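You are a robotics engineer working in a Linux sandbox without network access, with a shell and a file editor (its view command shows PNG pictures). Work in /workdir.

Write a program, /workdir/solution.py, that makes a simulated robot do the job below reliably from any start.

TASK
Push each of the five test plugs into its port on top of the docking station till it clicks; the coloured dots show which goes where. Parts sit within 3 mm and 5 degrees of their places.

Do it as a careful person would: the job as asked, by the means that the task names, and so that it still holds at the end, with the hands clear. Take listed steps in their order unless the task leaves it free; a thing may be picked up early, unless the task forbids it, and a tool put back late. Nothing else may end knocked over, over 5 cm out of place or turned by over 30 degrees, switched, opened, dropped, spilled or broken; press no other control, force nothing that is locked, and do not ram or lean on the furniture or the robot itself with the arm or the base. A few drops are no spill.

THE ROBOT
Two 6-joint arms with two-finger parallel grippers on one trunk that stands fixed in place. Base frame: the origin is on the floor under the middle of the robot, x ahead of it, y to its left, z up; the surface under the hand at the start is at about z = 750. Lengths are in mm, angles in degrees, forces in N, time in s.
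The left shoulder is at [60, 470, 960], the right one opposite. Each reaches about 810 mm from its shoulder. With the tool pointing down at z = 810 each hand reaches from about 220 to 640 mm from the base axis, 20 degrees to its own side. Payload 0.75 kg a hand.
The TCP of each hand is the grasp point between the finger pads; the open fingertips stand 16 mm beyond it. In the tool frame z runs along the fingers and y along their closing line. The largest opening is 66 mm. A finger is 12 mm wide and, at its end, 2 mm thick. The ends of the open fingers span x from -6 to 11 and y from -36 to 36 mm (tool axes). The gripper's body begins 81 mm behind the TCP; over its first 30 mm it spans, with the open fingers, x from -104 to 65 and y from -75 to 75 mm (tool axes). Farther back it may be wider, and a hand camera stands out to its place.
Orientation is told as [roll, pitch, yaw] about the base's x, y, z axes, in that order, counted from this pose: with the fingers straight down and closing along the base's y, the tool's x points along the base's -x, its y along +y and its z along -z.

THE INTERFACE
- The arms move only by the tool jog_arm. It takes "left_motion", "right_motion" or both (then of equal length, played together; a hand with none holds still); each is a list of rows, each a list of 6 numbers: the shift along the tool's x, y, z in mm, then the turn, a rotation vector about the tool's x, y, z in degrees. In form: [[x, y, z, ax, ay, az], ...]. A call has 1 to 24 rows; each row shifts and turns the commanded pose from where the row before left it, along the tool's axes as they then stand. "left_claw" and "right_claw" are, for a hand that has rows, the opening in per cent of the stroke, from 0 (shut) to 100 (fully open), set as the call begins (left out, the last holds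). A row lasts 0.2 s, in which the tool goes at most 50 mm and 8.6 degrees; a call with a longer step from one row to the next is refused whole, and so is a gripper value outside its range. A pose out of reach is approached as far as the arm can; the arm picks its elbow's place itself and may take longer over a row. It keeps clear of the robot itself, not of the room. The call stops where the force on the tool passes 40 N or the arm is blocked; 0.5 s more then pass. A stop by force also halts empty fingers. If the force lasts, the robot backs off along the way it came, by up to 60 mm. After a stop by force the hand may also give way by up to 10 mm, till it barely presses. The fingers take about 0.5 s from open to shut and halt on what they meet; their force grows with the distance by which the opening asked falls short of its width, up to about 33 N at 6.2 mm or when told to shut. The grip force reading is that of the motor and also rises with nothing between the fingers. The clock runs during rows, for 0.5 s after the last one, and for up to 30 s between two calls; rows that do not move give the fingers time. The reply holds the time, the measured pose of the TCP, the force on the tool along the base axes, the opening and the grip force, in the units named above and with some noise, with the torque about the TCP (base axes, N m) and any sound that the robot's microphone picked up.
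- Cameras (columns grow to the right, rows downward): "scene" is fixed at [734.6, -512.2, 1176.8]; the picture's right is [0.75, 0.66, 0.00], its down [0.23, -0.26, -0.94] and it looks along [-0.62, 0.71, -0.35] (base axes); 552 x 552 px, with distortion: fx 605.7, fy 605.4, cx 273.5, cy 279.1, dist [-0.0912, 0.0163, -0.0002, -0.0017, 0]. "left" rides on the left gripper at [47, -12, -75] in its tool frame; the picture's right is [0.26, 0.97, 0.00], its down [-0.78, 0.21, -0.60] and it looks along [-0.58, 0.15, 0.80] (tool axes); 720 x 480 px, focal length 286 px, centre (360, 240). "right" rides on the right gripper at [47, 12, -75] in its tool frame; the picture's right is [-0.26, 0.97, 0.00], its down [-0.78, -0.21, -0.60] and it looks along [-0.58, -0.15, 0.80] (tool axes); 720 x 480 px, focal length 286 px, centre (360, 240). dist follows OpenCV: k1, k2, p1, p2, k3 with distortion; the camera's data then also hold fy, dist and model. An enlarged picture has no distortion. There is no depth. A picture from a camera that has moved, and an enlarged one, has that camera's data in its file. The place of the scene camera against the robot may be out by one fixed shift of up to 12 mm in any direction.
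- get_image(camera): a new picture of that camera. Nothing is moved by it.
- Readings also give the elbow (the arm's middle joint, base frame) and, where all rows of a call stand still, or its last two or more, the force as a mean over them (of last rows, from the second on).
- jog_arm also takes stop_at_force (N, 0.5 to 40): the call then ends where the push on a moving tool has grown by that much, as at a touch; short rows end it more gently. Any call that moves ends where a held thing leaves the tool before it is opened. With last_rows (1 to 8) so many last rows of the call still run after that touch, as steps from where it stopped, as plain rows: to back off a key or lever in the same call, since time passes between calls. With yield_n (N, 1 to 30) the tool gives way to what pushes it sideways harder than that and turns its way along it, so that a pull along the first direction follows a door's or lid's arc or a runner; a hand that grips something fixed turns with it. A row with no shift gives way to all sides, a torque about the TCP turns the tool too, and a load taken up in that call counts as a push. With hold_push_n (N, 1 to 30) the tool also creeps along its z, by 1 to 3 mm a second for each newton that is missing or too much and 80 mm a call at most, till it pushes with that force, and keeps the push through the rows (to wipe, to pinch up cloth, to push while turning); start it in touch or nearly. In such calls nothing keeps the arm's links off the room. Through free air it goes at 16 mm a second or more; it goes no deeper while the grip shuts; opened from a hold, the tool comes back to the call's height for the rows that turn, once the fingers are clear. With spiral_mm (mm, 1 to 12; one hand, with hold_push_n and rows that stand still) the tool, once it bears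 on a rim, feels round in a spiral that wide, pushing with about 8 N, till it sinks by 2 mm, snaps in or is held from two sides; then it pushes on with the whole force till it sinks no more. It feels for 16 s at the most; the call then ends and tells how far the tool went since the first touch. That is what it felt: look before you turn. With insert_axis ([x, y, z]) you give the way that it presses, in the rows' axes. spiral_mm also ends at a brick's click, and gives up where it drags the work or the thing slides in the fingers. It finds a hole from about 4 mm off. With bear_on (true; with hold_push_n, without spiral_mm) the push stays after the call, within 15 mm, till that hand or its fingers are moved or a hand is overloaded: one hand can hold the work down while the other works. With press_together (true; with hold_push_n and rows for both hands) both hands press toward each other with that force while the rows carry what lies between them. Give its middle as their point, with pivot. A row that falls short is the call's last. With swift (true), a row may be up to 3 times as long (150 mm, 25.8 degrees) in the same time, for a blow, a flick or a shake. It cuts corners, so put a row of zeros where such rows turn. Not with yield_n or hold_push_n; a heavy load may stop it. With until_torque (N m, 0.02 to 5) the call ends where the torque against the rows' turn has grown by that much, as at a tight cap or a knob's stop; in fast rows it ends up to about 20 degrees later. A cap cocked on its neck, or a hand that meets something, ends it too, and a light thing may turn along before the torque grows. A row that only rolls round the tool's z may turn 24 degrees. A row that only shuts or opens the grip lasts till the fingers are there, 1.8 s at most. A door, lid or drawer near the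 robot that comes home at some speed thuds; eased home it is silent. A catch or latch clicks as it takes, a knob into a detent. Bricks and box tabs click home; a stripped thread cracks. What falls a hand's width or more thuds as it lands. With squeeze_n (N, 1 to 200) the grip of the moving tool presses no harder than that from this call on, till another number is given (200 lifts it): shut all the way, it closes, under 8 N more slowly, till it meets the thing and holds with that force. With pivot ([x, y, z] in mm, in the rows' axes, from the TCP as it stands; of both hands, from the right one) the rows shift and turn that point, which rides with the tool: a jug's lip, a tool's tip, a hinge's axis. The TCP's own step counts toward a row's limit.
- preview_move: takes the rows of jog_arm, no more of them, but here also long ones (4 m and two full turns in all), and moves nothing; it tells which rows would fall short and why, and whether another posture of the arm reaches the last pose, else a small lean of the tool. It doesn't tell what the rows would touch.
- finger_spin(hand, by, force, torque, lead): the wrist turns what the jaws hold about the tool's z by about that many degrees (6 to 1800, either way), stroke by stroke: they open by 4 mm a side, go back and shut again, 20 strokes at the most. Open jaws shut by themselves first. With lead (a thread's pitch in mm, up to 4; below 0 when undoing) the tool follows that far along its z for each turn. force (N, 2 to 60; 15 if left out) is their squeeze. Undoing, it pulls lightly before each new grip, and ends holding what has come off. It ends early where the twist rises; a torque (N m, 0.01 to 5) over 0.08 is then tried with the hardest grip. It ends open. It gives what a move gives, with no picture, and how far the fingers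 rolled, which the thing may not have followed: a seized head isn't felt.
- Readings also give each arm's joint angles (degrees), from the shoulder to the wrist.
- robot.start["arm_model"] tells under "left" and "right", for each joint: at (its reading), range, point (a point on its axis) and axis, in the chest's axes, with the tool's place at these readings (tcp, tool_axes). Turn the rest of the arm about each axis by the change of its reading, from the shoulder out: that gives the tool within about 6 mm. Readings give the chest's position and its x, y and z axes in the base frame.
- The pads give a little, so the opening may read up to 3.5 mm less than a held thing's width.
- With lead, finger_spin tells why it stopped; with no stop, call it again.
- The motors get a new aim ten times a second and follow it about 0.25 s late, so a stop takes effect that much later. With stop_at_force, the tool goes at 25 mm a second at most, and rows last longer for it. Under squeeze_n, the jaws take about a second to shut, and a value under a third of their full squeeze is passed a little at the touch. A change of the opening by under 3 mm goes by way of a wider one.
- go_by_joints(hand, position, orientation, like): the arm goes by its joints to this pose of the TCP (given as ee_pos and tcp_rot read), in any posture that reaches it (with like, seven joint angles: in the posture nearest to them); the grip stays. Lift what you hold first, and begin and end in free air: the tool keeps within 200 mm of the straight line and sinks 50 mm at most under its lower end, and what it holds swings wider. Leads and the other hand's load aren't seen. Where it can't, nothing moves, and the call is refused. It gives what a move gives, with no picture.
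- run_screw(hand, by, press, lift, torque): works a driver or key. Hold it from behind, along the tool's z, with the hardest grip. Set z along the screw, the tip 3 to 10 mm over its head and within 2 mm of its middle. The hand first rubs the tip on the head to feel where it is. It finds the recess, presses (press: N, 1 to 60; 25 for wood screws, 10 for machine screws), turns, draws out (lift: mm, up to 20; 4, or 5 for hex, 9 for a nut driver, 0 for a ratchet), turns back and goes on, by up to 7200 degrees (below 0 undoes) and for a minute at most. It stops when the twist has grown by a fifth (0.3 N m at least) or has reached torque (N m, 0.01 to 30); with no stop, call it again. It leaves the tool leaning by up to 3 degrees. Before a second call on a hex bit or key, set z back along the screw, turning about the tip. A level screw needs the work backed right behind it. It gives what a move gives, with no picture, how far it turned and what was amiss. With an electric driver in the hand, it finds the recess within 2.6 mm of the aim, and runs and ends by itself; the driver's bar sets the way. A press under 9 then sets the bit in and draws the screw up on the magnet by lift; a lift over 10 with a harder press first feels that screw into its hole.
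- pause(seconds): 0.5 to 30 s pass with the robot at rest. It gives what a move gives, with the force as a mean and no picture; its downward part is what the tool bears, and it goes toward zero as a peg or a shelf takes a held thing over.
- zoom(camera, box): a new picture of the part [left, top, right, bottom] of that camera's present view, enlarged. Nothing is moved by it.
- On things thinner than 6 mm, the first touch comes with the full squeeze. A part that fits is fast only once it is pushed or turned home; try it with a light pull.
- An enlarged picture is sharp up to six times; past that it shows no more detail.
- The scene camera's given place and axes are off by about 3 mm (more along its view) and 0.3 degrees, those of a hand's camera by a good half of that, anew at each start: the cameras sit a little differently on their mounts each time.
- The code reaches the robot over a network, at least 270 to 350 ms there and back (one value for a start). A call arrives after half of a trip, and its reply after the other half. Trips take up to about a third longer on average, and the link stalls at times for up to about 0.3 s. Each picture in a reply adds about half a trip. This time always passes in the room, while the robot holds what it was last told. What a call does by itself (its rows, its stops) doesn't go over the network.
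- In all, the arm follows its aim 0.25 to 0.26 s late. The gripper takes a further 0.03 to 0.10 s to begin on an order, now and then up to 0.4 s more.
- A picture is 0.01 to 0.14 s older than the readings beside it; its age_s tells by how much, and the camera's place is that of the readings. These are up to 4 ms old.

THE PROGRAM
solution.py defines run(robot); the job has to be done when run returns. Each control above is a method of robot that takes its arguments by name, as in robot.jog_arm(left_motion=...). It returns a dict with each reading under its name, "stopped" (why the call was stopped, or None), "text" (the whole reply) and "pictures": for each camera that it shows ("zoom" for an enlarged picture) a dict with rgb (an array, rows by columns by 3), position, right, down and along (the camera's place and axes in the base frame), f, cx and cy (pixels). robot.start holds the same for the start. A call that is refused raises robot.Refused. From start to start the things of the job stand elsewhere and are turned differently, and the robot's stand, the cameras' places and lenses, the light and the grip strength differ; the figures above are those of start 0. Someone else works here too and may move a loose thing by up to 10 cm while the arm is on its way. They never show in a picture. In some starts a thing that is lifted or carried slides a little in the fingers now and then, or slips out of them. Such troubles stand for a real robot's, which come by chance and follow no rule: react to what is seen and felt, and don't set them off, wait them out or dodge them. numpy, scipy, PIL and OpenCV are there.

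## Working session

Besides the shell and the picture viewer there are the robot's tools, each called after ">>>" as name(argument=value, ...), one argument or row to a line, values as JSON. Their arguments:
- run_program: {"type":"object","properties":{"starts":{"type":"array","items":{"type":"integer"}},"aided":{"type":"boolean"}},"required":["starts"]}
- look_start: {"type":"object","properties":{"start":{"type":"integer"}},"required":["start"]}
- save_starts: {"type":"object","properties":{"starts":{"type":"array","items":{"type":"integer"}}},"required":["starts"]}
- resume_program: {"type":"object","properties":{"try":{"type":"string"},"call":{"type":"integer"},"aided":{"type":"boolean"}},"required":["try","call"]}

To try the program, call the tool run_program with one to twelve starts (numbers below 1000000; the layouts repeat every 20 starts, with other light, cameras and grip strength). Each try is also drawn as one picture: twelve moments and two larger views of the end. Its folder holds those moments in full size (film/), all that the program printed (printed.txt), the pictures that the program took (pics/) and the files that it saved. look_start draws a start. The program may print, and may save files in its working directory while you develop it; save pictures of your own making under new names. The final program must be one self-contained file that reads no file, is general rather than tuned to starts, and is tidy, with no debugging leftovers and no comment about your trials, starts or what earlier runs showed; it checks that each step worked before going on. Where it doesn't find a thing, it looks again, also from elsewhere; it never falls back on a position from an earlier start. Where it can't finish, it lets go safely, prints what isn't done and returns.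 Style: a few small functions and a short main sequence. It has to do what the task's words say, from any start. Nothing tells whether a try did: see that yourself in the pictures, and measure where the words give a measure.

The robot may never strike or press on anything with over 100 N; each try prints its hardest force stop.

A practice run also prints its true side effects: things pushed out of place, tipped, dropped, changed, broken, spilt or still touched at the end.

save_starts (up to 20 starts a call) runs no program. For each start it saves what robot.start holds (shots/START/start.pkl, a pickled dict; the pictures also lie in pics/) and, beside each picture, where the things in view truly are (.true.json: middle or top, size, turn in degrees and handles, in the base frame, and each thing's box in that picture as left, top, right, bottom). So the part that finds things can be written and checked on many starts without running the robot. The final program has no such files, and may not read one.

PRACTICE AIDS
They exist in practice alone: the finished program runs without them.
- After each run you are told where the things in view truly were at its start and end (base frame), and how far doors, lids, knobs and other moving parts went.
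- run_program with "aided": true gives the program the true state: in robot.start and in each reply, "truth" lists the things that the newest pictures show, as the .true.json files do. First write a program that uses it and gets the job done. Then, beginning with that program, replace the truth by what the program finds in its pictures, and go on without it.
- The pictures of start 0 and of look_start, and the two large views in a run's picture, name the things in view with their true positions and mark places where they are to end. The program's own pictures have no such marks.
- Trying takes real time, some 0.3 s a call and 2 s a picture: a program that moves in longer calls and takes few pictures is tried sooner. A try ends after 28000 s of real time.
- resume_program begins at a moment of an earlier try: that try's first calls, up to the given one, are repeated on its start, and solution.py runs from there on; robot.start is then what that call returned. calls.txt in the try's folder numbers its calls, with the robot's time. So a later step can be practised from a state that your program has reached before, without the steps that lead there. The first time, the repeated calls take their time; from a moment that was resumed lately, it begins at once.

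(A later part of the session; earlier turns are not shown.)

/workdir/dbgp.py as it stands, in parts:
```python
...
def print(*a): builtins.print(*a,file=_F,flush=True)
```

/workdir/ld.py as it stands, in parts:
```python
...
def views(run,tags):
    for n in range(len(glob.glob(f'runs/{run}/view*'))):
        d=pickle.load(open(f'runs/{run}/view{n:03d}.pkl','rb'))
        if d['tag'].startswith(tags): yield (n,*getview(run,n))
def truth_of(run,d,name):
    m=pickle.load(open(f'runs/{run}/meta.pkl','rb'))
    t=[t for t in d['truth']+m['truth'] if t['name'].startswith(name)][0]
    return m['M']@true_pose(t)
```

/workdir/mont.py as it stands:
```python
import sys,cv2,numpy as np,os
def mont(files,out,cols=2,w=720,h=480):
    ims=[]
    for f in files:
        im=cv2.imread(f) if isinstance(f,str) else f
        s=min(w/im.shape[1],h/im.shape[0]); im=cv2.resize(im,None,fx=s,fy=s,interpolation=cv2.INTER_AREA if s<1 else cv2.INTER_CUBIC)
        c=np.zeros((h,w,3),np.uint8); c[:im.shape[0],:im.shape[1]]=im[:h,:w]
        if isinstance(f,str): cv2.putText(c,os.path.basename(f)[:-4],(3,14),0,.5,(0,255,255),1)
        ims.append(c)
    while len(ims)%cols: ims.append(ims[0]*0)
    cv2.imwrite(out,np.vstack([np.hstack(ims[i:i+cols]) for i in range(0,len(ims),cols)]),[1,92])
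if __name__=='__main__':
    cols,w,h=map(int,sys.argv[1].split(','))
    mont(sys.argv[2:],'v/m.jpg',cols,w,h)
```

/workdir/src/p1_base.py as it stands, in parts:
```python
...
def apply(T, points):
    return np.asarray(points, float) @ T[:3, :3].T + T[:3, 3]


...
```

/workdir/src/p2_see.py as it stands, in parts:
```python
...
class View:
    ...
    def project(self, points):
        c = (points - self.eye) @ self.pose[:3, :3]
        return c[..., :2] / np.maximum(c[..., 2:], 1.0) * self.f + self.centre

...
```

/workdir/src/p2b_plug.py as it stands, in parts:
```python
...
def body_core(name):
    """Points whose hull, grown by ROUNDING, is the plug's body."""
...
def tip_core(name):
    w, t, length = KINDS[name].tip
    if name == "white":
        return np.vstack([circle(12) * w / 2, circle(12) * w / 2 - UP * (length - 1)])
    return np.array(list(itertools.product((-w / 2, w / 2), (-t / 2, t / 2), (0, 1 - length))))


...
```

```bash
cd /workdir; cat src/p2b_plug.py
```

```text
# ---------------------------------------------------------------- the plugs

ROUNDING, RING_Z = 1.2, 22.0


def body_core(name):
    """Points whose hull, grown by ROUNDING, is the plug's body."""
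    w, t, length = np.array(KINDS[name].body) - 2 * ROUNDING
    if name == "white":
        rings = (w / 2 - 1.2, 0), (w / 2, 1.5), (w / 2, length)
        return np.vstack([circle(36) * r + UP * (z + ROUNDING) for r, z in rings])
    return np.array(list(itertools.product((-w / 2, w / 2), (-t / 2, t / 2), (ROUNDING, length + ROUNDING))))


def tip_core(name):
    w, t, length = KINDS[name].tip
    if name == "white":
        return np.vstack([circle(12) * w / 2, circle(12) * w / 2 - UP * (length - 1)])
    return np.array(list(itertools.product((-w / 2, w / 2), (-t / 2, t / 2), (0, 1 - length))))


def outline(view, corners, grown):
    """Points on the outline of the corners' hull, about a mm apart, and their outward normals."""
    a = corners[cv2.convexHull(view.project(corners).astype(np.float32), returnPoints=False).ravel()]
    b = np.roll(a, -1, axis=0)
    normals = unit(np.cross(a - view.eye, b - view.eye))
    normals *= np.sign(((a - corners.mean(0)) * normals).sum(1))[:, None]
    ends = np.r_[0, np.cumsum(norm(b - a, axis=1))]
    at = np.arange(0.4, ends[-1], 0.8)
    i = np.searchsorted(ends, at) - 1
    return a[i] + unit(b - a)[i] * (at - ends[i])[:, None] + grown * normals[i], normals[i]


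def likeness(view, name):
    """From 0 to 1, how well each pixel has the plug's colour."""
    if name not in view.cache:
        h, s, v = view.hsv.transpose(2, 0, 1)
        if name == "white":
            view.cache[name] = np.clip((0.3 - s) / 0.14, 0, 1) * np.clip((v - 0.2) / 0.25, 0, 1)
        else:
            hue, width = KINDS[name].hue
            near = np.clip(2.5 - 2 * abs((h - hue + 180) % 360 - 180) / width, 0, 1)
            view.cache[name] = near * np.clip((s - 0.35) / 0.25, 0, 1) * np.clip((v - 0.05) / 0.08, 0, 1)
    return view.cache[name]


def filled(view, name, point):
    """The likeness with the lettering closed over, for a plug near this point."""
    size = min(int(view.scale(point)), 12) * 4 + 1
    if (name, size) not in view.cache:
        kernel = cv2.getStructuringElement(cv2.MORPH_ELLIPSE, (size, size))
        view.cache[name, size] = cv2.morphologyEx(likeness(view, name), cv2.MORPH_CLOSE, kernel)
    return view.cache[name, size]


def contrast_edges(view, points, normals, reach, colour=None):
    """The strongest changes of colour across the given edges; with `colour`, those that lead out of it."""
    uv, n, scale = view.across(points, normals)
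    reach = max(reach * np.median(scale), 1.5)
    s = profiles(view.rgb[..., 0], uv, n, reach)[0]
    rgb = np.stack([profiles(view.rgb[..., k], uv, n, reach)[1] for k in range(3)])
    change = norm(gaussian_filter1d(rgb, 2.0, order=1), axis=0) * 2.0
    gate = 1 / (change + 10)
    if colour is not None:
        like = gaussian_filter1d(profiles(colour, uv, n, reach)[1], 2.0)
        gate *= np.clip(np.roll(like, 6, axis=1) - np.roll(like, -6, axis=1), 0, 1)
    gate[:, :6] = gate[:, -6:] = 0
    place, height = peaks(change, s, reach, gate)
    seen = view.inside(uv) & (height > (0.3 if colour is None else 0.1))
    return Edges(points[seen], normals[seen], (place / scale)[seen], scale[seen], np.ones(seen.sum()))


def ring_edges(view, pose, reach):
    """The white plug's dark ring."""
    out = circle(48) @ pose[:3, :3].T
    points = apply(pose, circle(48) * KINDS["white"].body[0] / 2 + UP * RING_Z)
    sight = unit(points - view.eye)
    normals = unit(np.cross(np.cross(out, pose[:3, 2]), sight))
    uv, n, scale = view.across(points, normals)
    blur = 1.7 * np.median(scale)
    reach = max(reach * np.median(scale), 1.5)
    s, grey = profiles(view.rgb[..., 1], uv, n, reach + blur / 2)
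    place, height = peaks(gaussian_filter1d(np.log(grey + 20), blur, order=2) * blur ** 2, s, reach)
    seen = view.inside(uv) & ((sight * out).sum(1) < -0.45) & (height > 0.12)
    return Edges(points[seen], normals[seen], (place / scale)[seen], scale[seen], np.zeros(seen.sum()))


def plug_edges(view, name, pose, reach, hidden=None):
    parts = [contrast_edges(view, *outline(view, apply(pose, body_core(name)), ROUNDING), reach, filled(view, name, pose[:3, 3]))]
    if name == "white":
        pin, normals = outline(view, apply(pose, tip_core(name)), 0)
        along = apply(inv(pose), pin)[:, 2]
        shaft = (along < -3) & (along > 3 - KINDS[name].tip[2])
        parts += [ring_edges(view, pose, reach), contrast_edges(view, pin[shaft], normals[shaft], reach)]
    edges = Edges(*(np.concatenate(column) for column in zip(*parts)))
    return edges if hidden is None else Edges(*(column[~hidden(edges.points)] for column in edges))


def resting_poses(name, floor):
    """The ways in which the plug can stand or lie on a level floor."""
    (w, t, length), foot = KINDS[name].body, KINDS[name].tip[2]
    foot = foot / 2 if floor > TABLE_Z else RACK_HEIGHT if name in RACK_SLOTS else foot
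    rests = shift(z=foot), shift(z=length) @ spin(x=180), shift(z=t / 2) @ spin(x=90), shift(z=w / 2) @ spin(y=90)
    if name == "white":
        return [shift(z=floor) @ rest for rest in [*rests[:2], *(spin(z=yaw) @ rests[2] for yaw in range(0, 180, 10))]]
    return [shift(z=floor) @ spin(z=yaw) @ rest for rest in rests for yaw in range(0, 180, 15)]


def lying(pose):
    return abs(pose[2, 2]) < 0.7


def body_middle(name, pose):
    return apply(pose, [0, 0, KINDS[name].body[2] / 2])


def silhouette(uv, size):
    hull = cv2.convexHull(np.round(uv * 16).astype(np.int32))
    return cv2.fillConvexPoly(np.zeros(size, np.uint8), hull, 255, cv2.LINE_AA, 4).astype(np.float32) / 255


def matches(view, name, point, floor, slack):
    """Resting poses within `slack` mm of the point with how well they cover the plug's colour, best first."""
    centre, k, half = view.project(point), 1.5 / view.scale(point), 40
    far = half + int(1.5 * slack)
    colour = cv2.warpAffine(filled(view, name, point), np.c_[np.eye(2) * k, far - k * centre], (2 * far + 1,) * 2)
    found = []
    for rest in resting_poses(name, floor):
        middle = body_middle(name, rest)
        pose = shift(*view.at_height(centre, middle[2]) - middle) @ rest
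        uv = view.project(outline(view, apply(pose, body_core(name)), ROUNDING)[0])
        inner = silhouette((uv - centre) * k + half, (2 * half + 1,) * 2)
        band = cv2.dilate(inner, np.ones((9, 9))) - inner
        scores = cv2.matchTemplate(colour, inner / (inner.sum() + 1) - band / (band.sum() + 1), cv2.TM_CCORR)
        _, score, _, at = cv2.minMaxLoc(scores)
        found.append((score, shift(*view.at_height(centre + (np.array(at) + half - far) / k, middle[2]) - middle) @ rest))
    return sorted(found, key=lambda match: -match[0])


def markings(view, name, pose):
    """How well the picture bears out which faces are the lettered wide ones and which end has the tip."""
    (w, t, length), (tip_w, tip_t, tip) = KINDS[name].body, KINDS[name].tip
    eye, score = apply(inv(pose), view.eye), 0.0
    a, b = (g.ravel() for g in np.meshgrid(np.linspace(-0.3, 0.3, 9), np.linspace(0.15, 0.85, 21)))
    faces = (np.c_[w / 2 * np.sign(eye[0]) + 0 * a, a * t, b * length], -abs(unit(eye)[0])), \
            (np.c_[a * w, t / 2 * np.sign(eye[1]) + 0 * a, b * length], abs(unit(eye)[1]))
    for points, weight in faces if name != "white" else ():
        lettered = 1 - view.sample(likeness(view, name), apply(pose, points)).mean()
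        score += (abs(weight) > 0.25) * weight * min(lettered, 0.25)
    if pose[2, 2] > 0.7:
        return score
    metal = view.sample(likeness(view, "white"), apply(pose, np.c_[a * tip_w, a * tip_t, -(0.3 + 0.7 * b) * tip]))
    return score + 0.4 * (metal.mean() - 0.4)


def fit_plug(view, name, pose, spread, reaches, hidden=None, **options):
    """The fitted pose and the share of the plug's outline that the picture bears out."""
    pose, count, _ = fit_pose(lambda T, reach: plug_edges(view, name, T, reach, hidden), pose, spread, reaches, 0.6, **options)
    points = outline(view, apply(pose, body_core(name)), ROUNDING)[0]
    whole = len(points) if hidden is None else (~hidden(points)).sum()
    return pose, count / (whole + (42 if name == "white" else 1))


def find_plug(view, name, point, floor, slack):
    """The pose of the plug that rests near the point, or None."""
    guesses, fits = [], []
    for score, pose in matches(view, name, point, floor, slack)[:12]:
        if score > 0.3 and len(guesses) < 4 and all(norm(gap(pose, other)[:3]) > 20 for other in guesses):
            guesses.append(pose)
    guesses += [pose @ spin(z=90) for pose in guesses[:2] if name == "green"]
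    guesses += [pose @ shift(z=KINDS[name].body[2]) @ spin(x=180) for pose in guesses if lying(pose)]
    for guess in guesses:
        for tilt in (0.8, 10) if lying(guess) else (1.0,):
            spread = tilt, tilt, 10, 6, 6, 2.5 + tilt / 3 + 2 * (floor > TABLE_Z)
            pose, share = fit_plug(view, name, guess, spread, (2, 1.5, 1, 0.6, 0.5))
            fits.append((share + markings(view, name, pose) - 0.008 * tilt, pose))
    score, pose = max(fits, key=lambda fit: fit[0], default=(0, None))
    trace('   find', name, score, pose is not None and pose[:3, 3], pose is not None and pose[:3, 2], sorted(round(f[0], 2) for f in fits)[::-1][:5])  #D
    return pose if score > 0.55 else None


def colour_spots(view, name, grid):
    """The points of a level grid, 2 mm apart, where the plug's colour stands out; the clearest first."""
    colour = view.sample(likeness(view, name), grid).astype(np.float32)
    spot = cv2.GaussianBlur(colour, (0, 0), 2.5) - cv2.GaussianBlur(colour, (0, 0), 8)
    peak = (spot == cv2.dilate(spot, np.ones((11, 11)))) & (spot > 0.17) & view.inside(view.project(grid), 8)
    return grid[peak][np.argsort(-spot[peak])]
```

```bash
cd /workdir; cat src/p3_arm.py
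```

```text
# ---------------------------------------------------------------- the arms

JOINTS = [0, 1, 3, 4, 5, 6]
STICTION = np.array([0.17, 0.85, 0.28, 0.13, 0.16, 0.13])
STROKE = 66.0
# The outline of an open finger as its camera sees it, in the tool's axes with y counted from the pad.
FINGER_EDGES = [((10.3, -0.3, 15.4), (-0.7, -0.25, 15.5)), ((-0.7, -0.25, 15.5), (-11.5, 2.8, -14.0)),
                ((8.8, 2.8, 15.7), (14.3, 17.3, -14.0))]


def finger_edges(view, tool, width, reach):
    points, normals = [], []
    for side, ends in itertools.product((1, -1), FINGER_EDGES):
        a, b, inside = apply(tool, (np.array([*ends, (2, 4, 0)]) + [0, width / 2, 0]) * [1, side, 1])
        n = unit(np.cross(a - view.eye, b - view.eye))
        points += list(a + (b - a) * np.linspace(0.12, 0.88, 14)[:, None])
        normals += [n * np.sign((a - inside) @ n)] * 14
    dark = np.clip((0.4 - view.hsv[..., 1]) / 0.15, 0, 1) * np.clip((0.5 - view.hsv[..., 2]) / 0.15, 0, 1)
    return contrast_edges(view, np.array(points), np.array(normals), reach, dark)


class Chain:
    """The kinematics of one arm: three joints that place the wrist and three that turn it."""

    def __init__(self, model, chest):
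        self.axes = unit(np.array(model["axis"])[JOINTS]) @ chest[:3, :3].T
        self.points = apply(chest, np.array(model["point"])[JOINTS])
        tool_axes = Rotation.from_matrix(np.array(model["tool_axes"]).T).as_matrix()
        self.tool = chest @ frame(tool_axes, model["tcp"])
        self.limits = np.array(model["range"])[JOINTS]
        self.axes, self.points, self.tool = self.links(-np.array(model["at"])[JOINTS])
        self.shoulder, elbow, wrist = self.points[[1, 2, 4]]
        self.upper, self.fore = norm(elbow - self.shoulder), norm(wrist - elbow)
        self.wrist = apply(inv(self.tool), wrist)
        self.zero = self.arm_angles(self.links([0, 0, 90, 0, 0, 0])[1][4]) + [0, 0, 90]
        roll, pitch = self.axes[3:5]
        self.basis = Rotation.from_matrix(np.c_[roll, pitch, np.cross(roll, pitch)]).as_matrix()

    def links(self, q):
        T, axes, points = np.eye(4), [], []
        for axis, point, R in zip(self.axes, self.points, turn(self.axes * np.array(q)[:, None])):
            axes.append(T[:3, :3] @ axis)
            points.append(apply(T, point))
            T = T @ frame(R, point - R @ point)
        return np.array(axes), np.array(points), T @ self.tool

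    def forward(self, q):
        return self.links(q)[2]

    def stretch(self, pose):
        """How far the wrist is from the shoulder."""
        return norm(apply(pose, self.wrist) - self.shoulder)

    def arm_angles(self, wrist):
        d, a, b = wrist - self.shoulder, self.upper, self.fore
        r = norm(d)
        lift, bend = np.arccos(np.clip([(a * a + r * r - b * b) / (2 * a * r),
                                        (a * a + b * b - r * r) / (2 * a * b)], -1, 1))
        return np.degrees([np.arctan2(d[1], d[0]), np.arcsin(d[2] / r) + lift, bend])

    def inverse(self, pose):
        q = (self.arm_angles(apply(pose, self.wrist)) - self.zero) * [self.axes[0, 2], -1, -1]
        R = turn(self.axes[:3] * q[:, None])
        rest = (R[0] @ R[1] @ R[2]).T @ pose[:3, :3] @ self.tool[:3, :3].T
        return np.r_[q, Rotation.from_matrix(self.basis.T @ rest @ self.basis).as_euler("XYX", degrees=True)]


class Hand:
    """One arm with its gripper and camera. Its poses are the calibrated ones."""

    def __init__(self, robot, name):
        start = robot.start
        self.robot, self.name = robot, name
        self.side = 1 if name == "left" else -1
        self.chain = Chain(start["arm_model"][name], frame(np.array(start["chest axes"]).T, start["chest position"]))
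        self.mount = self.stated_mount = inv(self.read_pose(start)) @ camera_pose(start["pictures"][name])
        self.errors = np.zeros(9)           # of the six joint readings and of the camera's place
        self.lead = np.zeros(6)             # how far the motors' aims are ahead of the joints
        self.q = self.chain.inverse(self.read_pose(start))
        self.width = start[name + "_width"]
        self.sounds = ""

    def read_pose(self, reply):
        R = Rotation.from_euler("xyz", reply[self.name + "_tcp_rot"], degrees=True).as_matrix()
        return frame(R @ DOWN, reply[self.name + "_ee_pos"])

    @property
    def pose(self):
        return self.chain.forward(self.q + self.errors[:6])

    def camera(self, q, errors):
        return self.chain.forward(q + errors[:6]) @ shift(*errors[6:]) @ self.mount

    def joints_for(self, pose):
        return self.chain.inverse(pose) - self.errors[:6]

    def look(self, at=None, span=None):
        """A picture; if a point is given, enlarged to show `span` mm around it."""
        if at is None:
            picture = self.robot.get_image(camera=self.name)["pictures"][self.name]
        else:
            picture = self.robot.zoom(camera=self.name, box=self.zoom_box(at, span))["pictures"]["zoom"]
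        q = self.chain.inverse(camera_pose(picture) @ inv(self.stated_mount))
        self.lead, self.q = self.lead - (q - self.q), q
        view = View(picture, self.camera(q, self.errors))
        keep(self, view, picture)  #D
        return view

    def find_fingers(self):
        """Corrects the camera's place on the hand from where it sees the open fingers."""
        view = self.look(apply(self.pose, [0, 0, 5]), 90)
        tool, count, _ = fit_pose(lambda T, reach: finger_edges(view, T, self.width, reach), self.pose,
                                  (0.15, 0.15, 0.15, 1.7, 1.3, 1.9), (3, 2, 1.5, 1, 0.7, 0.5), 0.5, axes=self.pose)
        trace('fingers', self.name, count, gap(inv(tool) @ view.pose, self.mount))  #D
        if count >= 40:
            self.mount = inv(tool) @ view.pose
        return count >= 40

    def zoom_box(self, point, span):
        whole = self.robot.start["pictures"][self.name]
        size = np.array(np.shape(whole["rgb"])[1::-1])
        c = apply(inv(self.camera(self.q, self.errors)), point)
        half = size / 2 * np.clip(span * whole["f"] / max(c[2], 1.0) / size[1], 1 / 6, 0.9)
        middle = np.clip(c[:2] / max(c[2], 1.0) * whole["f"] + [whole["cx"], whole["cy"]], half, size - half)
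        return [int(round(x)) for x in np.r_[middle - half, middle + half]]

    def jog(self, rows, **options):
        reply = self.robot.jog_arm(**{self.name + "_motion": rows}, **options)
        self.q = self.chain.inverse(self.read_pose(reply))
        self.width, self.force = reply[self.name + "_width"], np.array(reply[self.name + "_force"])
        self.sounds += " ".join(line for line in reply["text"].splitlines() if "sound" in line or "click" in line)
        note(self, reply, len(rows), options)  #D
        return reply

    def follow(self, path, **options):
        """Runs through joint angles, a row each, aiming ahead by what friction holds back.
        Returns why it was stopped, if it was."""
        aims, last = [self.q + self.lead], self.q
        for q in path:
            moving = abs(q - last) > 0.02
            self.lead = np.where(moving, np.sign(q - last) * STICTION, self.lead)
            last = np.where(moving, q, last)
            aims.append(q + self.lead)
        for first in range(0, len(path), 24):
            poses, before = [self.chain.forward(q) for q in aims[first:first + 25]], self.q
            steps = [inv(a) @ b for a, b in zip(poses, poses[1:])]
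            stopped = self.jog([np.r_[D[:3, 3], rotvec(D)].tolist() for D in steps], **options)["stopped"]
            if stopped:
                self.lead = np.zeros(6)
                return stopped
        slid = (abs(self.q - before) > 0.25) & (np.sign(self.q - before) == np.sign(self.lead))
        self.lead = np.where(slid, self.lead, np.clip(aims[-1] - self.q, -STICTION, STICTION))
        return None

    def line(self, goal, pace=8.0, **options):
        """Moves straight, `pace` mm a row."""
        here = self.pose
        step = gap(goal, here)
        count = int(max(norm(step[3:]) / pace, norm(step[:3]) / 4)) + 1
        path = [self.joints_for(nudged(here, step * t)) for t in np.arange(1, count + 1) / count]
        return self.follow(path, **options)

    def swing(self, goal, **options):
        """Moves by the joints to a far pose, gently at both ends."""
        q = self.joints_for(goal)
        count = int((abs(q - self.q) / [2.2, 2.6, 3, 4, 4, 4.4]).max()) + 2
        while True:
            ease = (1 - np.cos(np.pi * np.arange(count + 1) / count)) / 2
            path = [self.q + (q - self.q) * t for t in ease]
            poses = [self.chain.forward(p) for p in path]
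            steps = np.array([gap(a, b) for a, b in zip(poses, poses[1:])])
            if norm(steps[:, :3], axis=1).max() < 7 and norm(steps[:, 3:], axis=1).max() < 36:
                return self.follow(path[1:], **options)
            count += 1

    def settle(self, goal, point=(0, 0, 16), within=1.0, tries=4):
        """Corrects the pose until this point of the tool is where the goal has it."""
        for _ in range(tries):
            miss = apply(goal, point) - apply(self.pose, point)
            trace('   miss', miss, gap(goal, self.pose)[:3])  #D
            if norm(miss * [1, 1, 0.6]) < within and norm(gap(goal, self.pose)[:3]) < 1.2:
                return True
            self.line(goal)
        return False

    def grip(self, opening, wait=3, **options):
        claw = {self.name + "_claw": float(np.clip(100 * opening / STROKE, 0, 100))}
        self.jog([[0.0] * 6] * wait, **claw, **options)


def calibrate(hands, sightings, dock):
    """Fits the hands' errors and the dock's place to all sightings of the dock; returns the dock."""
    def unpack(x):
        return {hand: x[9 * i:9 * i + 9] for i, hand in enumerate(hands)}, nudged(dock, np.r_[0, 0, x[-4:]])

    def misfit(x):
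        errors, place = unpack(x)
        seen = [weight @ gap(hand.camera(q, errors[hand]) @ in_camera, place) for hand, q, in_camera, weight in sightings]
        usual = [e / [1.5, 1.2, 2, 3, 2.5, 3.5, 0.4, 0.4, 0.4] for e in errors.values()]
        return np.concatenate(seen + usual + [[(place[2, 3] - TABLE_Z - DOCK_HEIGHT) / 1.0]])

    start = np.concatenate([hand.errors for hand in hands] + [np.zeros(4)])
    fit = least_squares(misfit, start, loss="soft_l1", f_scale=2.5)
    errors, dock = unpack(fit.x)
    for hand in hands:
        hand.errors = errors[hand]
    trace('calibrated', [h.errors for h in hands], dock[:3, 3], rotvec(dock), 'cost', fit.cost, len(sightings))  #D
    return dock


def sighting(hand, view, pose, info):
    """What calibrate needs of one fit of the dock, allowing for the arm's unmodelled play."""
    spread = inv(info) + np.diag(np.square([0.2, 0.2, 0.2, 0.7, 0.7, 0.7]))
    return hand, hand.q, inv(view.pose) @ pose, np.linalg.cholesky(inv(spread)).T
```

```bash
cd /workdir; cat src/p4_plan.py; cat src/p5_cell.py; cat e5.py; cat e4.py
```

```text
# ---------------------------------------------------------------- planning

PLATFORM = (shift(-118, 0, 540), np.array([300.0, 700.0, 300.0]))
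TABLE = (shift(500, 0, TABLE_Z - 500), np.array([2000.0, 2000.0, 500.0]))
MAX_STRETCH = 599.0
HOVER = 30.0
PAD = np.array([3.5, 0.0, 7.0])
Plan = namedtuple("Plan", "cost hand grasp opening target")


def shell(low, high, pitch):
    """Points on the faces of a box."""
    axes = [np.linspace(a, b, int((b - a) / pitch) + 2) for a, b in zip(low, high)]
    grid = np.stack(np.meshgrid(*axes), -1).reshape(-1, 3)
    return grid[((grid == low) | (grid == high)).any(1)]


def finger_points():
    """One finger, with y counted from its pad."""
    z = np.array([16, 12, 8, 4, 0, -6, -12, -20, -28, -36, -44, -52, -60, -70, -80.0])
    back, front, thick = (np.interp(-z, [-16, 0, 14, 40, 55, 80], values) for values in (
        [-1, -6.5, -11.5, -21, -27, -20], [10.5, 12.5, 15, 23, 30, 20], [2.8, 10.5, 17, 26, 27, 27]))
    return np.vstack([shell([a, 0, h], [b, t, h], 7) for h, a, b, t in zip(z, back, front, thick)])


FINGER = np.unique(finger_points(), axis=0)
BODY = np.vstack([shell([-35, -77, -112], [35, 77, -80], 14), shell([35, -22, -95], [68, 22, -68], 11),
                  shell([-114, -32, -152], [-58, 32, -103], 14), shell([-38, -35, -240], [38, 35, -112], 22)])


def distance(points, boxes):
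    """From the nearest point to the nearest box; below zero inside."""
    least = np.inf
    for pose, half in boxes:
        d = abs((points - pose[:3, 3]) @ pose[:3, :3]) - half
        least = min(least, (norm(np.maximum(d, 0), axis=1) + np.minimum(d.max(1), 0)).min())
    return least


def room(tool, opening, boxes):
    """The clearance of the fingers from everything but the table, and that of the gripper's body."""
    finger = FINGER + [0, opening / 2, 0]
    fingers = apply(tool, np.vstack([finger, finger * [1, -1, 1]]))
    return distance(fingers, boxes), distance(apply(tool, BODY), boxes + [TABLE])


def plug_box(name, pose):
    (w, t, length), tip = KINDS[name].body, KINDS[name].tip[2]
    return pose @ shift(z=(length - tip) / 2), np.array([w, t, length + tip]) / 2


def dock_boxes(dock):
    return [(dock @ shift(z=-43), np.array([15, 125, 43.0])), (dock @ shift(z=-84), np.array([45, 85, 2.0])),
            (dock @ shift(z=-68), np.array([21, 76, 18.0]))]


def rack_boxes(rack):
    return [(rack @ shift(z=3), np.array([100, 26, 3.0])), (rack @ shift(z=11), np.array([97, 12, 11.0]))]


def port_pose(dock, name):
    """Where the plug is when it is home."""
    return dock @ shift(y=KINDS[name].port_y) @ spin(z=90)


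def strain(hand, tool, opening, boxes):
    """How awkward it is to work at this pose of the tool; infinite if it cannot be done."""
    stretch = max(hand.chain.stretch(tool), hand.chain.stretch(shift(z=HOVER) @ tool) - 2)
    if stretch > MAX_STRETCH:
        return np.inf
    q = hand.joints_for(tool)
    if (q < hand.chain.limits[:, 0] + 9).any() or (q > hand.chain.limits[:, 1] - 7).any() or q[4] < 14 or abs(q[3]) > 115:
        return np.inf
    fingers, body = room(tool, opening, boxes)
    if fingers < 0.5 or body < 7:
        return np.inf
    return (max(stretch - 570, 0) / 12) ** 2 + max(7 - fingers, 0) ** 2 / 5 + max(25 - body, 0) ** 2 / 60 + max(28 - q[4], 0) / 4


def grasps(name, pose, leans):
    """Poses of the tool in the plug's frame, with the width held. The tool leans about its closing
    line, and towards its camera if the lean is positive."""
    w, t, length = KINDS[name].body
    sides = np.arange(0, 360, 90.0 if name != "white" else 30.0)
    if name == "white" and lying(pose):
        sides = np.degrees(np.arctan2(pose[2, 1], pose[2, 0])) + np.array([0.0])
    for side, lean in itertools.product(sides, leans):
        about = spin(z=side)
        if abs((pose @ about)[2, 1]) > 0.4:
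            continue
        width, depth = (w, t) if side % 180 and name != "white" else (t, w)
        R = (about @ spin(z=180) @ spin(y=-lean))[:3, :3] @ DOWN
        grasp = frame(R, [0, 0, length - 10]) @ shift(*-PAD)
        ends = apply(pose @ grasp, [[x, y, 16] for x in (-1, 10.5) for y in (-width / 2 - 5, width / 2 + 5)])
        lift = max(TABLE_Z + 1.0 - ends[:, 2].min(), 0)
        yield inv(pose) @ shift(z=lift) @ pose @ grasp, width, lean


def plan_direct(hands, name, pose, dock, boxes):
    """The easiest way to take the plug and put it into its port with one grasp, or None."""
    port, best = port_pose(dock, name), None
    for grasp, width, lean in grasps(name, pose, (-10, 0, 10, 20, 30, 38, 45, 50, 55)):
        for hand in hands:
            cost, opening = min((strain(hand, pose @ grasp, width + spare, boxes) + (20 - spare) / 4, width + spare)
                                for spare in (20, 13, 8))
            cost += (lean / 25) ** 2 + (lean < 0)
            for about in range(0, 360, 15 if name == "white" else 180) if cost < (best.cost if best else np.inf) else ():
                target = port @ spin(z=about)
                total = cost + strain(hand, target @ grasp, width + 10, boxes)
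                if total < (best.cost if best else np.inf):
                    best = Plan(total, hand, grasp, opening, target)
    return best


# ---------------------------------------------------------------- the work place

TRAVEL_Z = 925.0


def viewpoint(hand, point, away, swivel=0.0, lean=0.0):
    """A pose from which the tool points at the point from `away` mm, leaning out as far as it must."""
    d = np.asarray(point) - hand.chain.shoulder
    outward = spin(z=np.degrees(np.arctan2(d[1], d[0])))
    for lean in np.arange(lean, 65, 5):
        pose = shift(*point) @ outward @ spin(y=-lean) @ spin(z=swivel) @ frame(DOWN) @ shift(z=-away)
        if hand.chain.stretch(pose) < 585:
            break
    return pose


class Cell:
    """The two hands and what is known of the things on the table."""

    def __init__(self, robot):
        self.hands = [Hand(robot, "left"), Hand(robot, "right")]
        self.dock = self.rack = None
        self.sightings, self.plugs, self.seated = [], {}, []

    def boxes(self, but=None):
        boxes = [PLATFORM] + [plug_box(name, pose) for name, pose in self.plugs.items() if name != but]
        boxes += dock_boxes(self.dock) if self.dock is not None else []
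        return boxes + (rack_boxes(self.rack) if self.rack is not None else [])

    def rise(self, hand, height=TRAVEL_Z):
        """Lifts the hand straight up, drawing it in where the arm is too short for that."""
        if hand.pose[2, 3] < height - 15:
            hand.line(self.above(hand, hand.pose, height), pace=20)

    def above(self, hand, pose, height=TRAVEL_Z):
        pose = shift(z=max(height - pose[2, 3], 0)) @ pose
        inward = unit((hand.chain.shoulder - pose[:3, 3]) * [1, 1, 0])
        return shift(*inward * max(hand.chain.stretch(pose) - 592, 0) * 1.1) @ pose

    def park(self, hand):
        rest = shift(330, hand.side * 400, 1020) @ spin(z=-hand.side * 15) @ frame(DOWN)
        if norm(gap(rest, hand.pose)) > 40:
            self.rise(hand)
            hand.swing(rest)

    def travel(self, hand, goal):
        """Goes to the goal over the top of everything, with the other hand out of the way."""
        self.park(self.hands[hand is self.hands[0]])
        self.rise(hand)
        hand.swing(self.above(hand, goal))
        if goal[2, 3] < TRAVEL_Z:
            hand.line(goal, pace=15)

    def see_dock(self, hand, slack=45):
        """Takes a picture of the dock and improves the calibration with it."""
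        expected = self.dock if self.dock is not None else shift(400, -120, TABLE_Z + DOCK_HEIGHT)
        view = hand.look()
        found = find_dock(view, expected, slack)
        trace('dock', hand.name, found and gap(found[0], expected))  #D
        if found:
            self.sightings.append(sighting(hand, view, *found))
            level = frame(turn([0, 0, rotvec(found[0])[2]]), found[0][:3, 3] * [1, 1, 0] + expected[:3, 3] * UP)
            self.dock = calibrate(self.hands, self.sightings, level if self.dock is None else self.dock)
        return bool(found)

    def learn_dock(self):
        left, right = self.hands
        for hand, y in (right, -120), (right, -250), (right, 0), (left, 150), (left, 0):
            self.travel(hand, viewpoint(hand, [400, y, 836], 170, -hand.side * -45))
            if self.see_dock(hand, 400):
                break
        else:
            raise Failed("the docking station was not found")
        for hand in right, left:
            for y, swivel, lean in (0, 50, 0), (30, 0, 30), (-20, 80, 20):
                point = apply(self.dock, [0, y * -hand.side + 25 * (hand is left), 0])
                self.travel(hand, viewpoint(hand, point, 105, hand.side * swivel, lean))
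                self.see_dock(hand)


def true_pose(t):
    name=t['name'].split()[0]; k=KINDS[name]
    R=turn([0,0,t['yaw']])@turn([t['tilt'],0,0])
    return name,frame(R,t['centre'])@shift(z=-(k.body[2]-k.tip[2])/2)
def run(robot):
    th=robot.start['truth']; _T['truth']=th; cell=Cell(robot); left,right=cell.hands
    _T['tag']='fingers'
    for h in cell.hands: h.find_fingers()
    _T['tag']='dock'
    cell.learn_dock()
    d=[t for t in th if 'dock' in t['name']][0]; M=cell.dock@inv(shift(*d['centre'][:2],836))
    trace('M',gap(M@shift(*d['centre']),shift(*d['centre'])))
    _pk.dump(dict(M=M,dock=cell.dock,truth=th),open('meta.pkl','wb'))
    cell.plugs={n:M@p for n,p in (true_pose(t) for t in th if t['name'].endswith('plug'))}
    k=[t for t in th if 'rack' in t['name']][0]; cell.rack=M@shift(*k['centre'][:2],750)@spin(z=k['yaw'])
    for hand,x,y in (left,-20,270),(left,130,270),(left,130,120),(right,110,-20),(right,-40,20):
        p=apply(cell.dock,[x,y,-86]); pose=shift(*p)@frame(DOWN)@shift(z=-230)
        if hand.chain.stretch(pose)>585:
            pose=viewpoint(hand,p,230,hand.side*45)
        cell.travel(hand,pose); _T['tag']='survey'; v=hand.look()
        for n,P in cell.plugs.items():
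            u=v.project(P[:3,3])
            if v.inside(u,20) and (u[1]<150 or abs(u[0]-360)<70) and norm(P[:3,3]-v.eye)<380:
                _T['tag']='far '+n; hand.look(apply(P,[0,0,10]),80)
    for n in ('green','yellow','white'):
        pose=cell.plugs[n]; best=None
        for G,width,lean in grasps(n,pose,(0,20,50,55,90) if lying(pose) else (0,20)):
            for h in cell.hands:
                c=strain(h,pose@G,width+14,cell.boxes(n))+lean/30
                if c<np.inf and (best is None or c<best[0]): best=(c,h,G,width)
        if best is None: continue
        c,h,G,width=best; _T['tag']='near '+n
        h.grip(45,1); cell.travel(h,shift(z=HOVER+8)@pose@G); h.look(apply(pose,[0,0,8]),80)
def true_pose(t):
    name=t['name'].split()[0]; k=KINDS[name]
    R=turn([0,0,t['yaw']])@turn([t['tilt'],0,0])
    return name,frame(R,t['centre'])@shift(z=-(k.body[2]-k.tip[2])/2)
def tell(name):
    trace('TRUTH',[t for t in _T['truth'] if t['name'].startswith(name)])
def run(robot):
    th=robot.start['truth']; cell=Cell(robot)
    cell.learn_dock()
    d=[t for t in th if 'dock' in t['name']][0]; M=cell.dock@inv(shift(*d['centre'][:2],836))
    cell.plugs={n:M@p for n,p in (true_pose(t) for t in th if t['name'].endswith('plug'))}
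    k=[t for t in th if 'rack' in t['name']][0]; cell.rack=M@shift(*k['centre'][:2],750)@spin(z=k['yaw'])
    for n in KINDS:
        pose=cell.plugs[n]; _T['tag']=n+' table'
        plan=plan_direct(cell.hands,n,pose,cell.dock,cell.boxes(n))
        if plan is None: continue
        h=plan.hand; o=cell.hands[h is cell.hands[0]]; G=plan.grasp; K=KINDS[n]
        trace('=====',n,h.name,plan.cost,plan.opening,G[:3,3],G[:3,2])
        h.grip(50,1)
        cell.travel(h,shift(z=HOVER)@pose@G)
        h.look(apply(pose,[0,0,8]),70)
        h.grip(plan.opening,1)
        h.line(shift(z=6)@pose@G); h.settle(shift(z=6)@pose@G); h.line(pose@G,pace=3)
        h.look(apply(pose,[0,0,8]),60)
        h.grip(0,5); tell(n)
        _T['tag']=n+' held'
        h.line(shift(z=25)@h.pose,pace=4)
        h.look(apply(h.pose@inv(G),[0,0,8]),50); tell(n)
        cell.travel(h,shift(z=K.tip[2]+12)@plan.target@G)
        h.settle(shift(z=K.tip[2]+12)@plan.target@G)
        _T['tag']=n+' over'
        h.look(); h.look(apply(h.pose@inv(G),[0,0,0]),60); tell(n)
        P=apply(h.pose@inv(G),[0,0,5])
        for sw,away in ((0,230),):
            _T['tag']=n+' other'
            o.swing(viewpoint(o,P,away,0,60)); o.look(P,80)
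        cell.park(o)
        goal=shift(z=K.tip[2]+2)@plan.target@G; tip=apply(inv(G),[0,0,-K.tip[2]])
        h.line(goal,pace=3); h.settle(goal,tip,0.4,8); _T['tag']=n+' over'
        h.look(apply(h.pose@inv(G),[0,0,0]),60); tell(n)
        axis=(-G[2,:3]).tolist()
        h.jog([[0.]*6]*2,hold_push_n=20,spiral_mm=5,insert_axis=axis); h.lead*=0
        _T['tag']=n+' in'
        h.look(apply(h.pose@inv(G),[0,0,0]),60); tell(n)
        h.grip(h.width+12,4); cell.plugs[n]=plan.target
        h.line(shift(z=30)@h.pose); h.look(apply(plan.target,[0,0,10]),70); tell(n)
```

```bash
cd /workdir; cat ld.py; cat t23.py; cat lv.py; cat t8.py; ls runs; ls runs/007_start3 | head -60; ls shots/0 shots/0/pics; cat shots/0/pics/*scene*.true.json | head -80
```

```text
import pickle,json,time
exec(''.join(open(f'src/{p}.py').read() for p in ('p1_base','p2_see','p2b_plug','p3_arm','p4_plan')))
from lv import lv
from mont import mont
np.set_printoptions(precision=2, suppress=True, linewidth=200)
def trace(*a): pass
def true_pose(t):
    name=t['name'].split()[0]; k=KINDS[name]
    R=turn([0,0,t['yaw']])@turn([t['tilt'],0,0])
    return frame(R,t['centre'])@shift(z=-(k.body[2]-k.tip[2])/2)
def getview(run,n):
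    d=lv(run,n); return d,View(d['picture'],d['pose'])
def draw(view,name,pose,e=None,crop=True,im=None):
    im=view.rgb[...,::-1].copy() if im is None else im
    for core,g,c in ((body_core(name),ROUNDING,(255,0,255)),(tip_core(name),0,(255,255,0))):
        uv=view.project(outline(view,apply(pose,core),g)[0])
        cv2.polylines(im,[np.round(uv*16).astype(np.int32)],True,c,1,cv2.LINE_AA,4)
    if e is not None:
        for p,ok in zip(view.project(e.points+e.normals*e.miss[:,None]),abs(e.miss*e.scale)<1):
            cv2.circle(im,tuple(np.round(p*16).astype(int)),20,(0,255,0) if ok else (0,0,255),-1,cv2.LINE_AA,4)
    if crop:
        uv=view.project(apply(pose,np.vstack([body_core(name),tip_core(name)]))); c=(uv.min(0)+uv.max(0))/2; r=np.ptp(uv,axis=0).max()*.7+8
        x0,y0=np.clip(c-r,0,[700,460]).astype(int); x1,y1=np.maximum(c+r,[x0+10,y0+10]).astype(int); im=im[y0:y1,x0:x1]
    return im
import glob
def views(run,tags):
    for n in range(len(glob.glob(f'runs/{run}/view*'))):
        d=pickle.load(open(f'runs/{run}/view{n:03d}.pkl','rb'))
        if d['tag'].startswith(tags): yield (n,*getview(run,n))
def truth_of(run,d,name):
    m=pickle.load(open(f'runs/{run}/meta.pkl','rb'))
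    t=[t for t in d['truth']+m['truth'] if t['name'].startswith(name)][0]
    return m['M']@true_pose(t)
exec(open('ld.py').read())
import sys
LOG=[]
def trace(*a): LOG.append(a)
ims=[]
for s in (3,12,15,18,7,0):
    run=f'007_start{s}'
    for n,d,v in views(run,('near','far')):
        name=d['tag'].split()[1]; P=truth_of(run,d,name); t0=time.time()
        T=find_plug(v,name,body_middle(name,P)+[6,-5,0],TABLE_Z,20); dt=time.time()-t0
        if T is None: print(s,n,d['tag'],'NONE',LOG[-1][2:]); ims.append(draw(v,name,P)); continue
        g=min((gap(T@spin(z=a),P) for a in range(0,360,3 if name=='white' else 180)),key=lambda g:norm(g[:3]))
        bad=norm(g[:3])>4 or norm(g[3:])>9 or LOG[-1][2]<.75
        if bad or '-v' in sys.argv: print(s,n,d['tag'],'%.2f'%LOG[-1][2],g,np.array(LOG[-1][-1]),'%.1fs'%dt)
        if bad: ims.append(draw(v,name,T,plug_edges(v,name,T,.5)))
mont(ims[:18],'v/m.jpg',6,300,300)
import pickle,cv2,numpy as np,sys
from mont import mont
def lv(run,n):
    d=pickle.load(open(f'runs/{run}/view{n:03d}.pkl','rb')); d['picture']['rgb']=cv2.imdecode(d['picture']['png'],1); return d
def show(run,ns,cols=3,w=600,h=400,out='v/m.jpg'):
    ims=[]
    for n in ns:
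        d=lv(run,n); im=d['picture']['rgb'][...,::-1].copy(); cv2.putText(im,f"{n} {d['tag']}",(5,25),0,.8,(0,255,255),2); ims.append(im)
    mont(ims,out,cols,w,h)
if __name__=='__main__':
    c,w,h=map(int,sys.argv[2].split(','))
    show(sys.argv[1],[int(a) for a in sys.argv[3:]],c,w,h)
import pickle,json,time
exec(''.join(open(f'src/{p}.py').read() for p in ('p1_base','p2_see','p2b_plug','p3_arm','p4_plan')))
np.set_printoptions(precision=2, suppress=True, linewidth=200)
def true_pose(t):
    name=t['name'].split()[0]; k=KINDS[name]
    R=turn([0,0,t['yaw']])@turn([t['tilt'],0,0])
    return name,frame(R,t['centre'])@shift(z=-(k.body[2]-k.tip[2])/2)
class Rb: pass
def layout(s):
    r=Rb(); r.start=pickle.load(open(f'shots/{s}/start.pkl','rb'))
    th=json.load(open(f'shots/{s}/pics/000_scene.true.json'))['things']
    plugs=dict(true_pose(t) for t in th if t['name'].endswith('plug'))
    d=[t for t in th if 'dock' in t['name']][0]; dock=shift(*d['centre'][:2],836)
    k=[t for t in th if 'rack' in t['name']][0]; rack=shift(*k['centre'][:2],750)@spin(z=k['yaw'])
    return r,plugs,dock,rack
if __name__=='__main__':
  for s in range(20):
    r,plugs,dock,rack=layout(s); hands=[Hand(r,'left'),Hand(r,'right')]; out=[]; t0=time.time()
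    wd=-plugs['white'][:2,2]
    for n in KINDS:
        boxes=[PLATFORM]+dock_boxes(dock)+rack_boxes(rack)+[plug_box(m,p) for m,p in plugs.items() if m!=n]
        p=plan_direct(hands,n,plugs[n],dock,boxes)
        out.append(n[0]+(': none      ' if p is None else ': %s %3.0f %4.1f '%(p.hand.name[0],np.degrees(np.arctan2(-p.grasp[2,0],-p.grasp[2,2])),p.cost)))
        plugs[n]=port_pose(dock,n)
    print(s,*out,'%.1f'%(time.time()-t0),wd)
002_start0
003_start0
003_start9
004_start0
004_start9
005_start9
006_start5
007_start0
007_start12
007_start15
007_start18
007_start3
007_start7
calls.txt
dbg.txt
film
film.png
meta.pkl
pics
printed.txt
solution.py
view000.pkl
view001.pkl
view002.pkl
view003.pkl
view004.pkl
view005.pkl
view006.pkl
view007.pkl
view008.pkl
view009.pkl
view010.pkl
view011.pkl
view012.pkl
view013.pkl
view014.pkl
view015.pkl
view016.pkl
view017.pkl
view018.pkl
view019.pkl
view020.pkl
view021.pkl
view022.pkl
view023.pkl
shots/0:
pics
start.pkl

shots/0/pics:
000_left.json
000_left.png
000_left.true.json
000_right.json
000_right.png
000_right.true.json
000_scene.json
000_scene.png
000_scene.true.json
{"time_s": 0.0, "things": [{"name": "red usb test plug", "centre": [421.0, 27.0, 784.0], "size": [18.0, 9.0, 43.0], "yaw": 1.0, "tilt": 0, "foot_top_z": [763.0, 806.0], "box": [371, 398, 389, 430]}, {"name": "yellow video test plug", "centre": [241.0, 34.0, 768.0], "size": [21.0, 12.0, 37.0], "yaw": -62.0, "tilt": 0, "foot_top_z": [750.0, 787.0], "box": [262, 362, 274, 392]}, {"name": "green network test plug", "centre": [481.0, 89.0, 771.0], "size": [15.0, 14.0, 43.0], "yaw": 102.0, "tilt": 0, "foot_top_z": [750.0, 793.0], "box": [441, 403, 458, 440]}, {"name": "blue charging test plug", "centre": [341.0, 27.0, 783.0], "size": [14.0, 8.0, 34.0], "yaw": 1.0, "tilt":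 0, "foot_top_z": [765.0, 800.0], "box": [324, 382, 330, 405]}, {"name": "white audio test plug", "centre": [331.0, 192.0, 755.0], "size": [11.0, 11.0, 42.0], "yaw": 160.0, "tilt": 90, "foot_top_z": [750.0, 761.0], "box": [374, 358, 398, 369]}, {"name": "docking station", "centre": [360.0, -145.0, 797.0], "size": [250.0, 30.0, 78.0], "yaw": -90.0, "tilt": 0, "foot_top_z": [758.0, 836.0], "box": [128, 374, 324, 559]}, {"name": "test plug rack", "centre": [381.0, 27.0, 761.0], "size": [200.0, 52.0, 22.0], "yaw": 1.0, "tilt": 0, "foot_top_z": [750.0, 772.0], "box": [322, 399, 434, 473]}, {"name": "kitchen scale tare button", "centre": [584.0, -240.0, 769.0], "handles": [[584.0, -240.0, 771.0]], "moves": "slides", "axis": [0.0, 0.0, -1.0], "now": -0.0, "shut_open": [0.0, 2.0]}, {"name": "microfibre cloth", "centre": [613.0, 88.0, 753.0], "corners": [[708.0, 10.0, 753.0], [689.0, 186.0, 753.0], [512.0, 168.0, 753.0], [532.0, -8.0, 753.0]], "top_z": 755.0, "box": [448, 414, 559, 543]}, {"name": "kitchen scale", "centre": [670.0, -185.0, 759.0], "size": [170.0, 220.0, 18.0], "yaw": -90.0, "tilt": 0, "foot_top_z": [750.0, 768.0], "box": [420, 553, 465, 565]}, {"name": "laptop bottom cover", "centre": [610.0, 393.0, 752.0], "size": [309.0, 217.0, 4.0], "yaw": -95.0, "tilt": 0, "foot_top_z": [750.0, 754.0], "box": [505, 342, 560, 411]}]}
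```

View /workdir/start0/pics/000_scene.png

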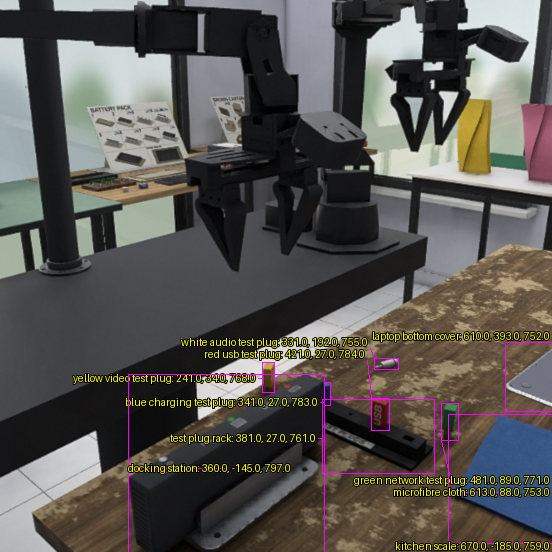

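View /workdir/start0/pics/000_right.png

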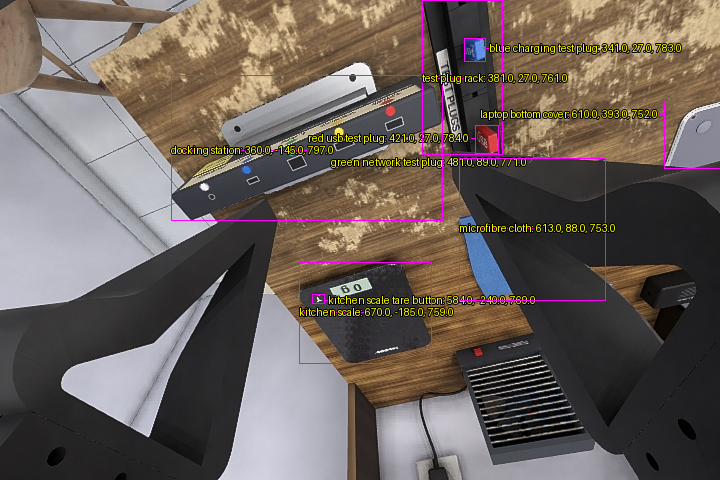

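```bash
cd /workdir; time python3 t23.py
```

```text
3 10 far yellow 1.25 [149.63 -15.16   0.16   1.18  20.31   1.05] [1.25 1.24 1.1  1.08 1.04] 0.9s
3 11 far green NONE (np.float64(0.4318553670516329), array([417.92, 132.92, 778.06]), array([ 0.01, -0.  , -1.  ]), [np.float64(0.43), np.float64(0.42), np.float64(0.37), np.float64(0.32), np.float64(0.32)])
3 16 far green 0.95 [ -6.1   -2.96 -89.81   0.08   6.03 -10.73] [0.95 0.95 0.85 0.85 0.82] 0.5s
3 19 far yellow 0.80 [164.09 -11.06  -0.15   1.03  19.1    3.99] [0.8  0.67 0.66 0.64 0.46] 0.6s
3 21 near green 0.76 [  96.21 -146.86    5.1    -0.05    5.51   25.37] [0.76 0.76 0.74 0.74 0.63] 0.5s
3 22 near yellow 1.24 [150.19 -15.4    0.13  -0.08  19.39   2.71] [1.24 1.24 1.12 1.12 0.85] 0.6s
3 23 near white 0.96 [-4.92 -4.03 -0.44 -0.46  2.97  1.03] [0.96 0.95 0.44 0.41 0.38] 0.6s
12 11 far green 0.77 [ 0.39  5.09 87.6  -2.67  2.17 -5.01] [0.77 0.69 0.61 0.5  0.49] 0.5s
12 17 far green 0.64 [ -0.44  -0.81 -89.88  -4.18   0.67   6.53] [0.64 0.62 0.51 0.48 0.47] 0.5s
12 21 near green 0.91 [  4.51  -1.78 -89.69  -5.26   2.68  -4.7 ] [0.91 0.83 0.77 0.77 0.63] 0.5s
12 22 near yellow 1.23 [-65.17 -73.26 -67.89   5.68  -6.33   2.19] [1.23 1.16 0.84 0.83 0.75] 0.9s
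12 23 near white NONE (0, False, False, [])
15 16 far white 0.96 [11.96 -0.99  4.49 -1.68  1.94  1.93] [0.96 0.9  0.45 0.45 0.36] 1.1s
15 20 far red NONE (np.float64(0.35948419632065665), array([410.71,   7.9 , 754.53]), array([0.59, 0.8 , 0.  ]), [np.float64(0.36), np.float64(0.35), np.float64(0.35), np.float64(0.27), np.float64(0.25)])
15 23 near green 0.73 [-4.59 -1.43 86.99  0.81  0.9   1.01] [0.73 0.73 0.7  0.61 0.61] 0.6s
18 12 far green NONE (np.float64(0.4822628702875312), array([443.96, -19.63, 759.67]), array([-0.61,  0.77,  0.2 ]), [np.float64(0.48), np.float64(0.48), np.float64(0.48), np.float64(0.48), np.float64(0.44)])
18 22 far red NONE (np.float64(0.34088235294117647), array([412.53, 132.13, 762.85]), array([ 0.4 ,  0.66, -0.64]), [np.float64(0.34), np.float64(0.25), np.float64(0.21), np.float64(0.18), np.float64(0.17)])
18 24 near green 0.96 [153.65  89.07   0.05  -0.44   6.3   33.54] [0.96 0.96 0.59 0.49 0.48] 0.5s
7 20 far green 0.63 [-1.51  0.66 -0.29  0.84  1.32 -0.27] [0.63 0.56 0.55 0.46 0.3 ] 0.5s
7 23 near white 1.05 [ 3.51  6.79 -0.39 -1.12  2.7   0.65] [1.05 1.03 0.42 0.4  0.39] 0.5s
0 14 far green 0.66 [ 2.15 -6.61  1.75  2.85  0.74 -1.41] [0.66 0.52 0.51 0.5  0.43] 0.5s
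0 16 far green 0.66 [ 0.17 -2.46  0.11  1.39  2.42 -0.86] [0.66 0.46 0.43 0.43 0.34] 0.5s
0 20 near green 0.78 [  3.95   1.55 -87.05   0.94   0.36   0.61] [0.78 0.74 0.74 0.68 0.68] 0.5s
0 22 near white 1.05 [ 5.59 -0.62 -0.64  0.18 -0.15  4.98] [1.05 1.03 0.99 0.66 0.47] 0.6s
real	0m36.664s
user	0m36.116s
sys	0m0.652s
```

```bash
cd /workdir; cat > t24.py <<'E'
exec(open('ld.py').read())
ims=[]
for s in (3,12,15,18,7,0):
    run=f'007_start{s}'
    for n,d,v in views(run,('near green','far green')):
        P=truth_of(run,d,'green')
        uv=v.project(apply(P,np.vstack([body_core('green'),tip_core('green')]))); c=(uv.min(0)+uv.max(0))/2; r=np.ptp(uv,axis=0).max()*.7+18
        x0,y0=np.clip(c-r,0,[700,460]).astype(int); x1,y1=np.maximum(c+r,[x0+10,y0+10]).astype(int)
        im=v.rgb[y0:y1,x0:x1,::-1].copy(); im=cv2.resize(im,(300,300)); cv2.putText(im,f'{s} {n} {d["tag"][:4]}',(3,18),0,.6,(0,255,255),2); ims.append(im)
print(len(ims)); mont(ims[:24],'v/m2.jpg',6,300,300)
E
python3 t24.py
```

```text
17
```

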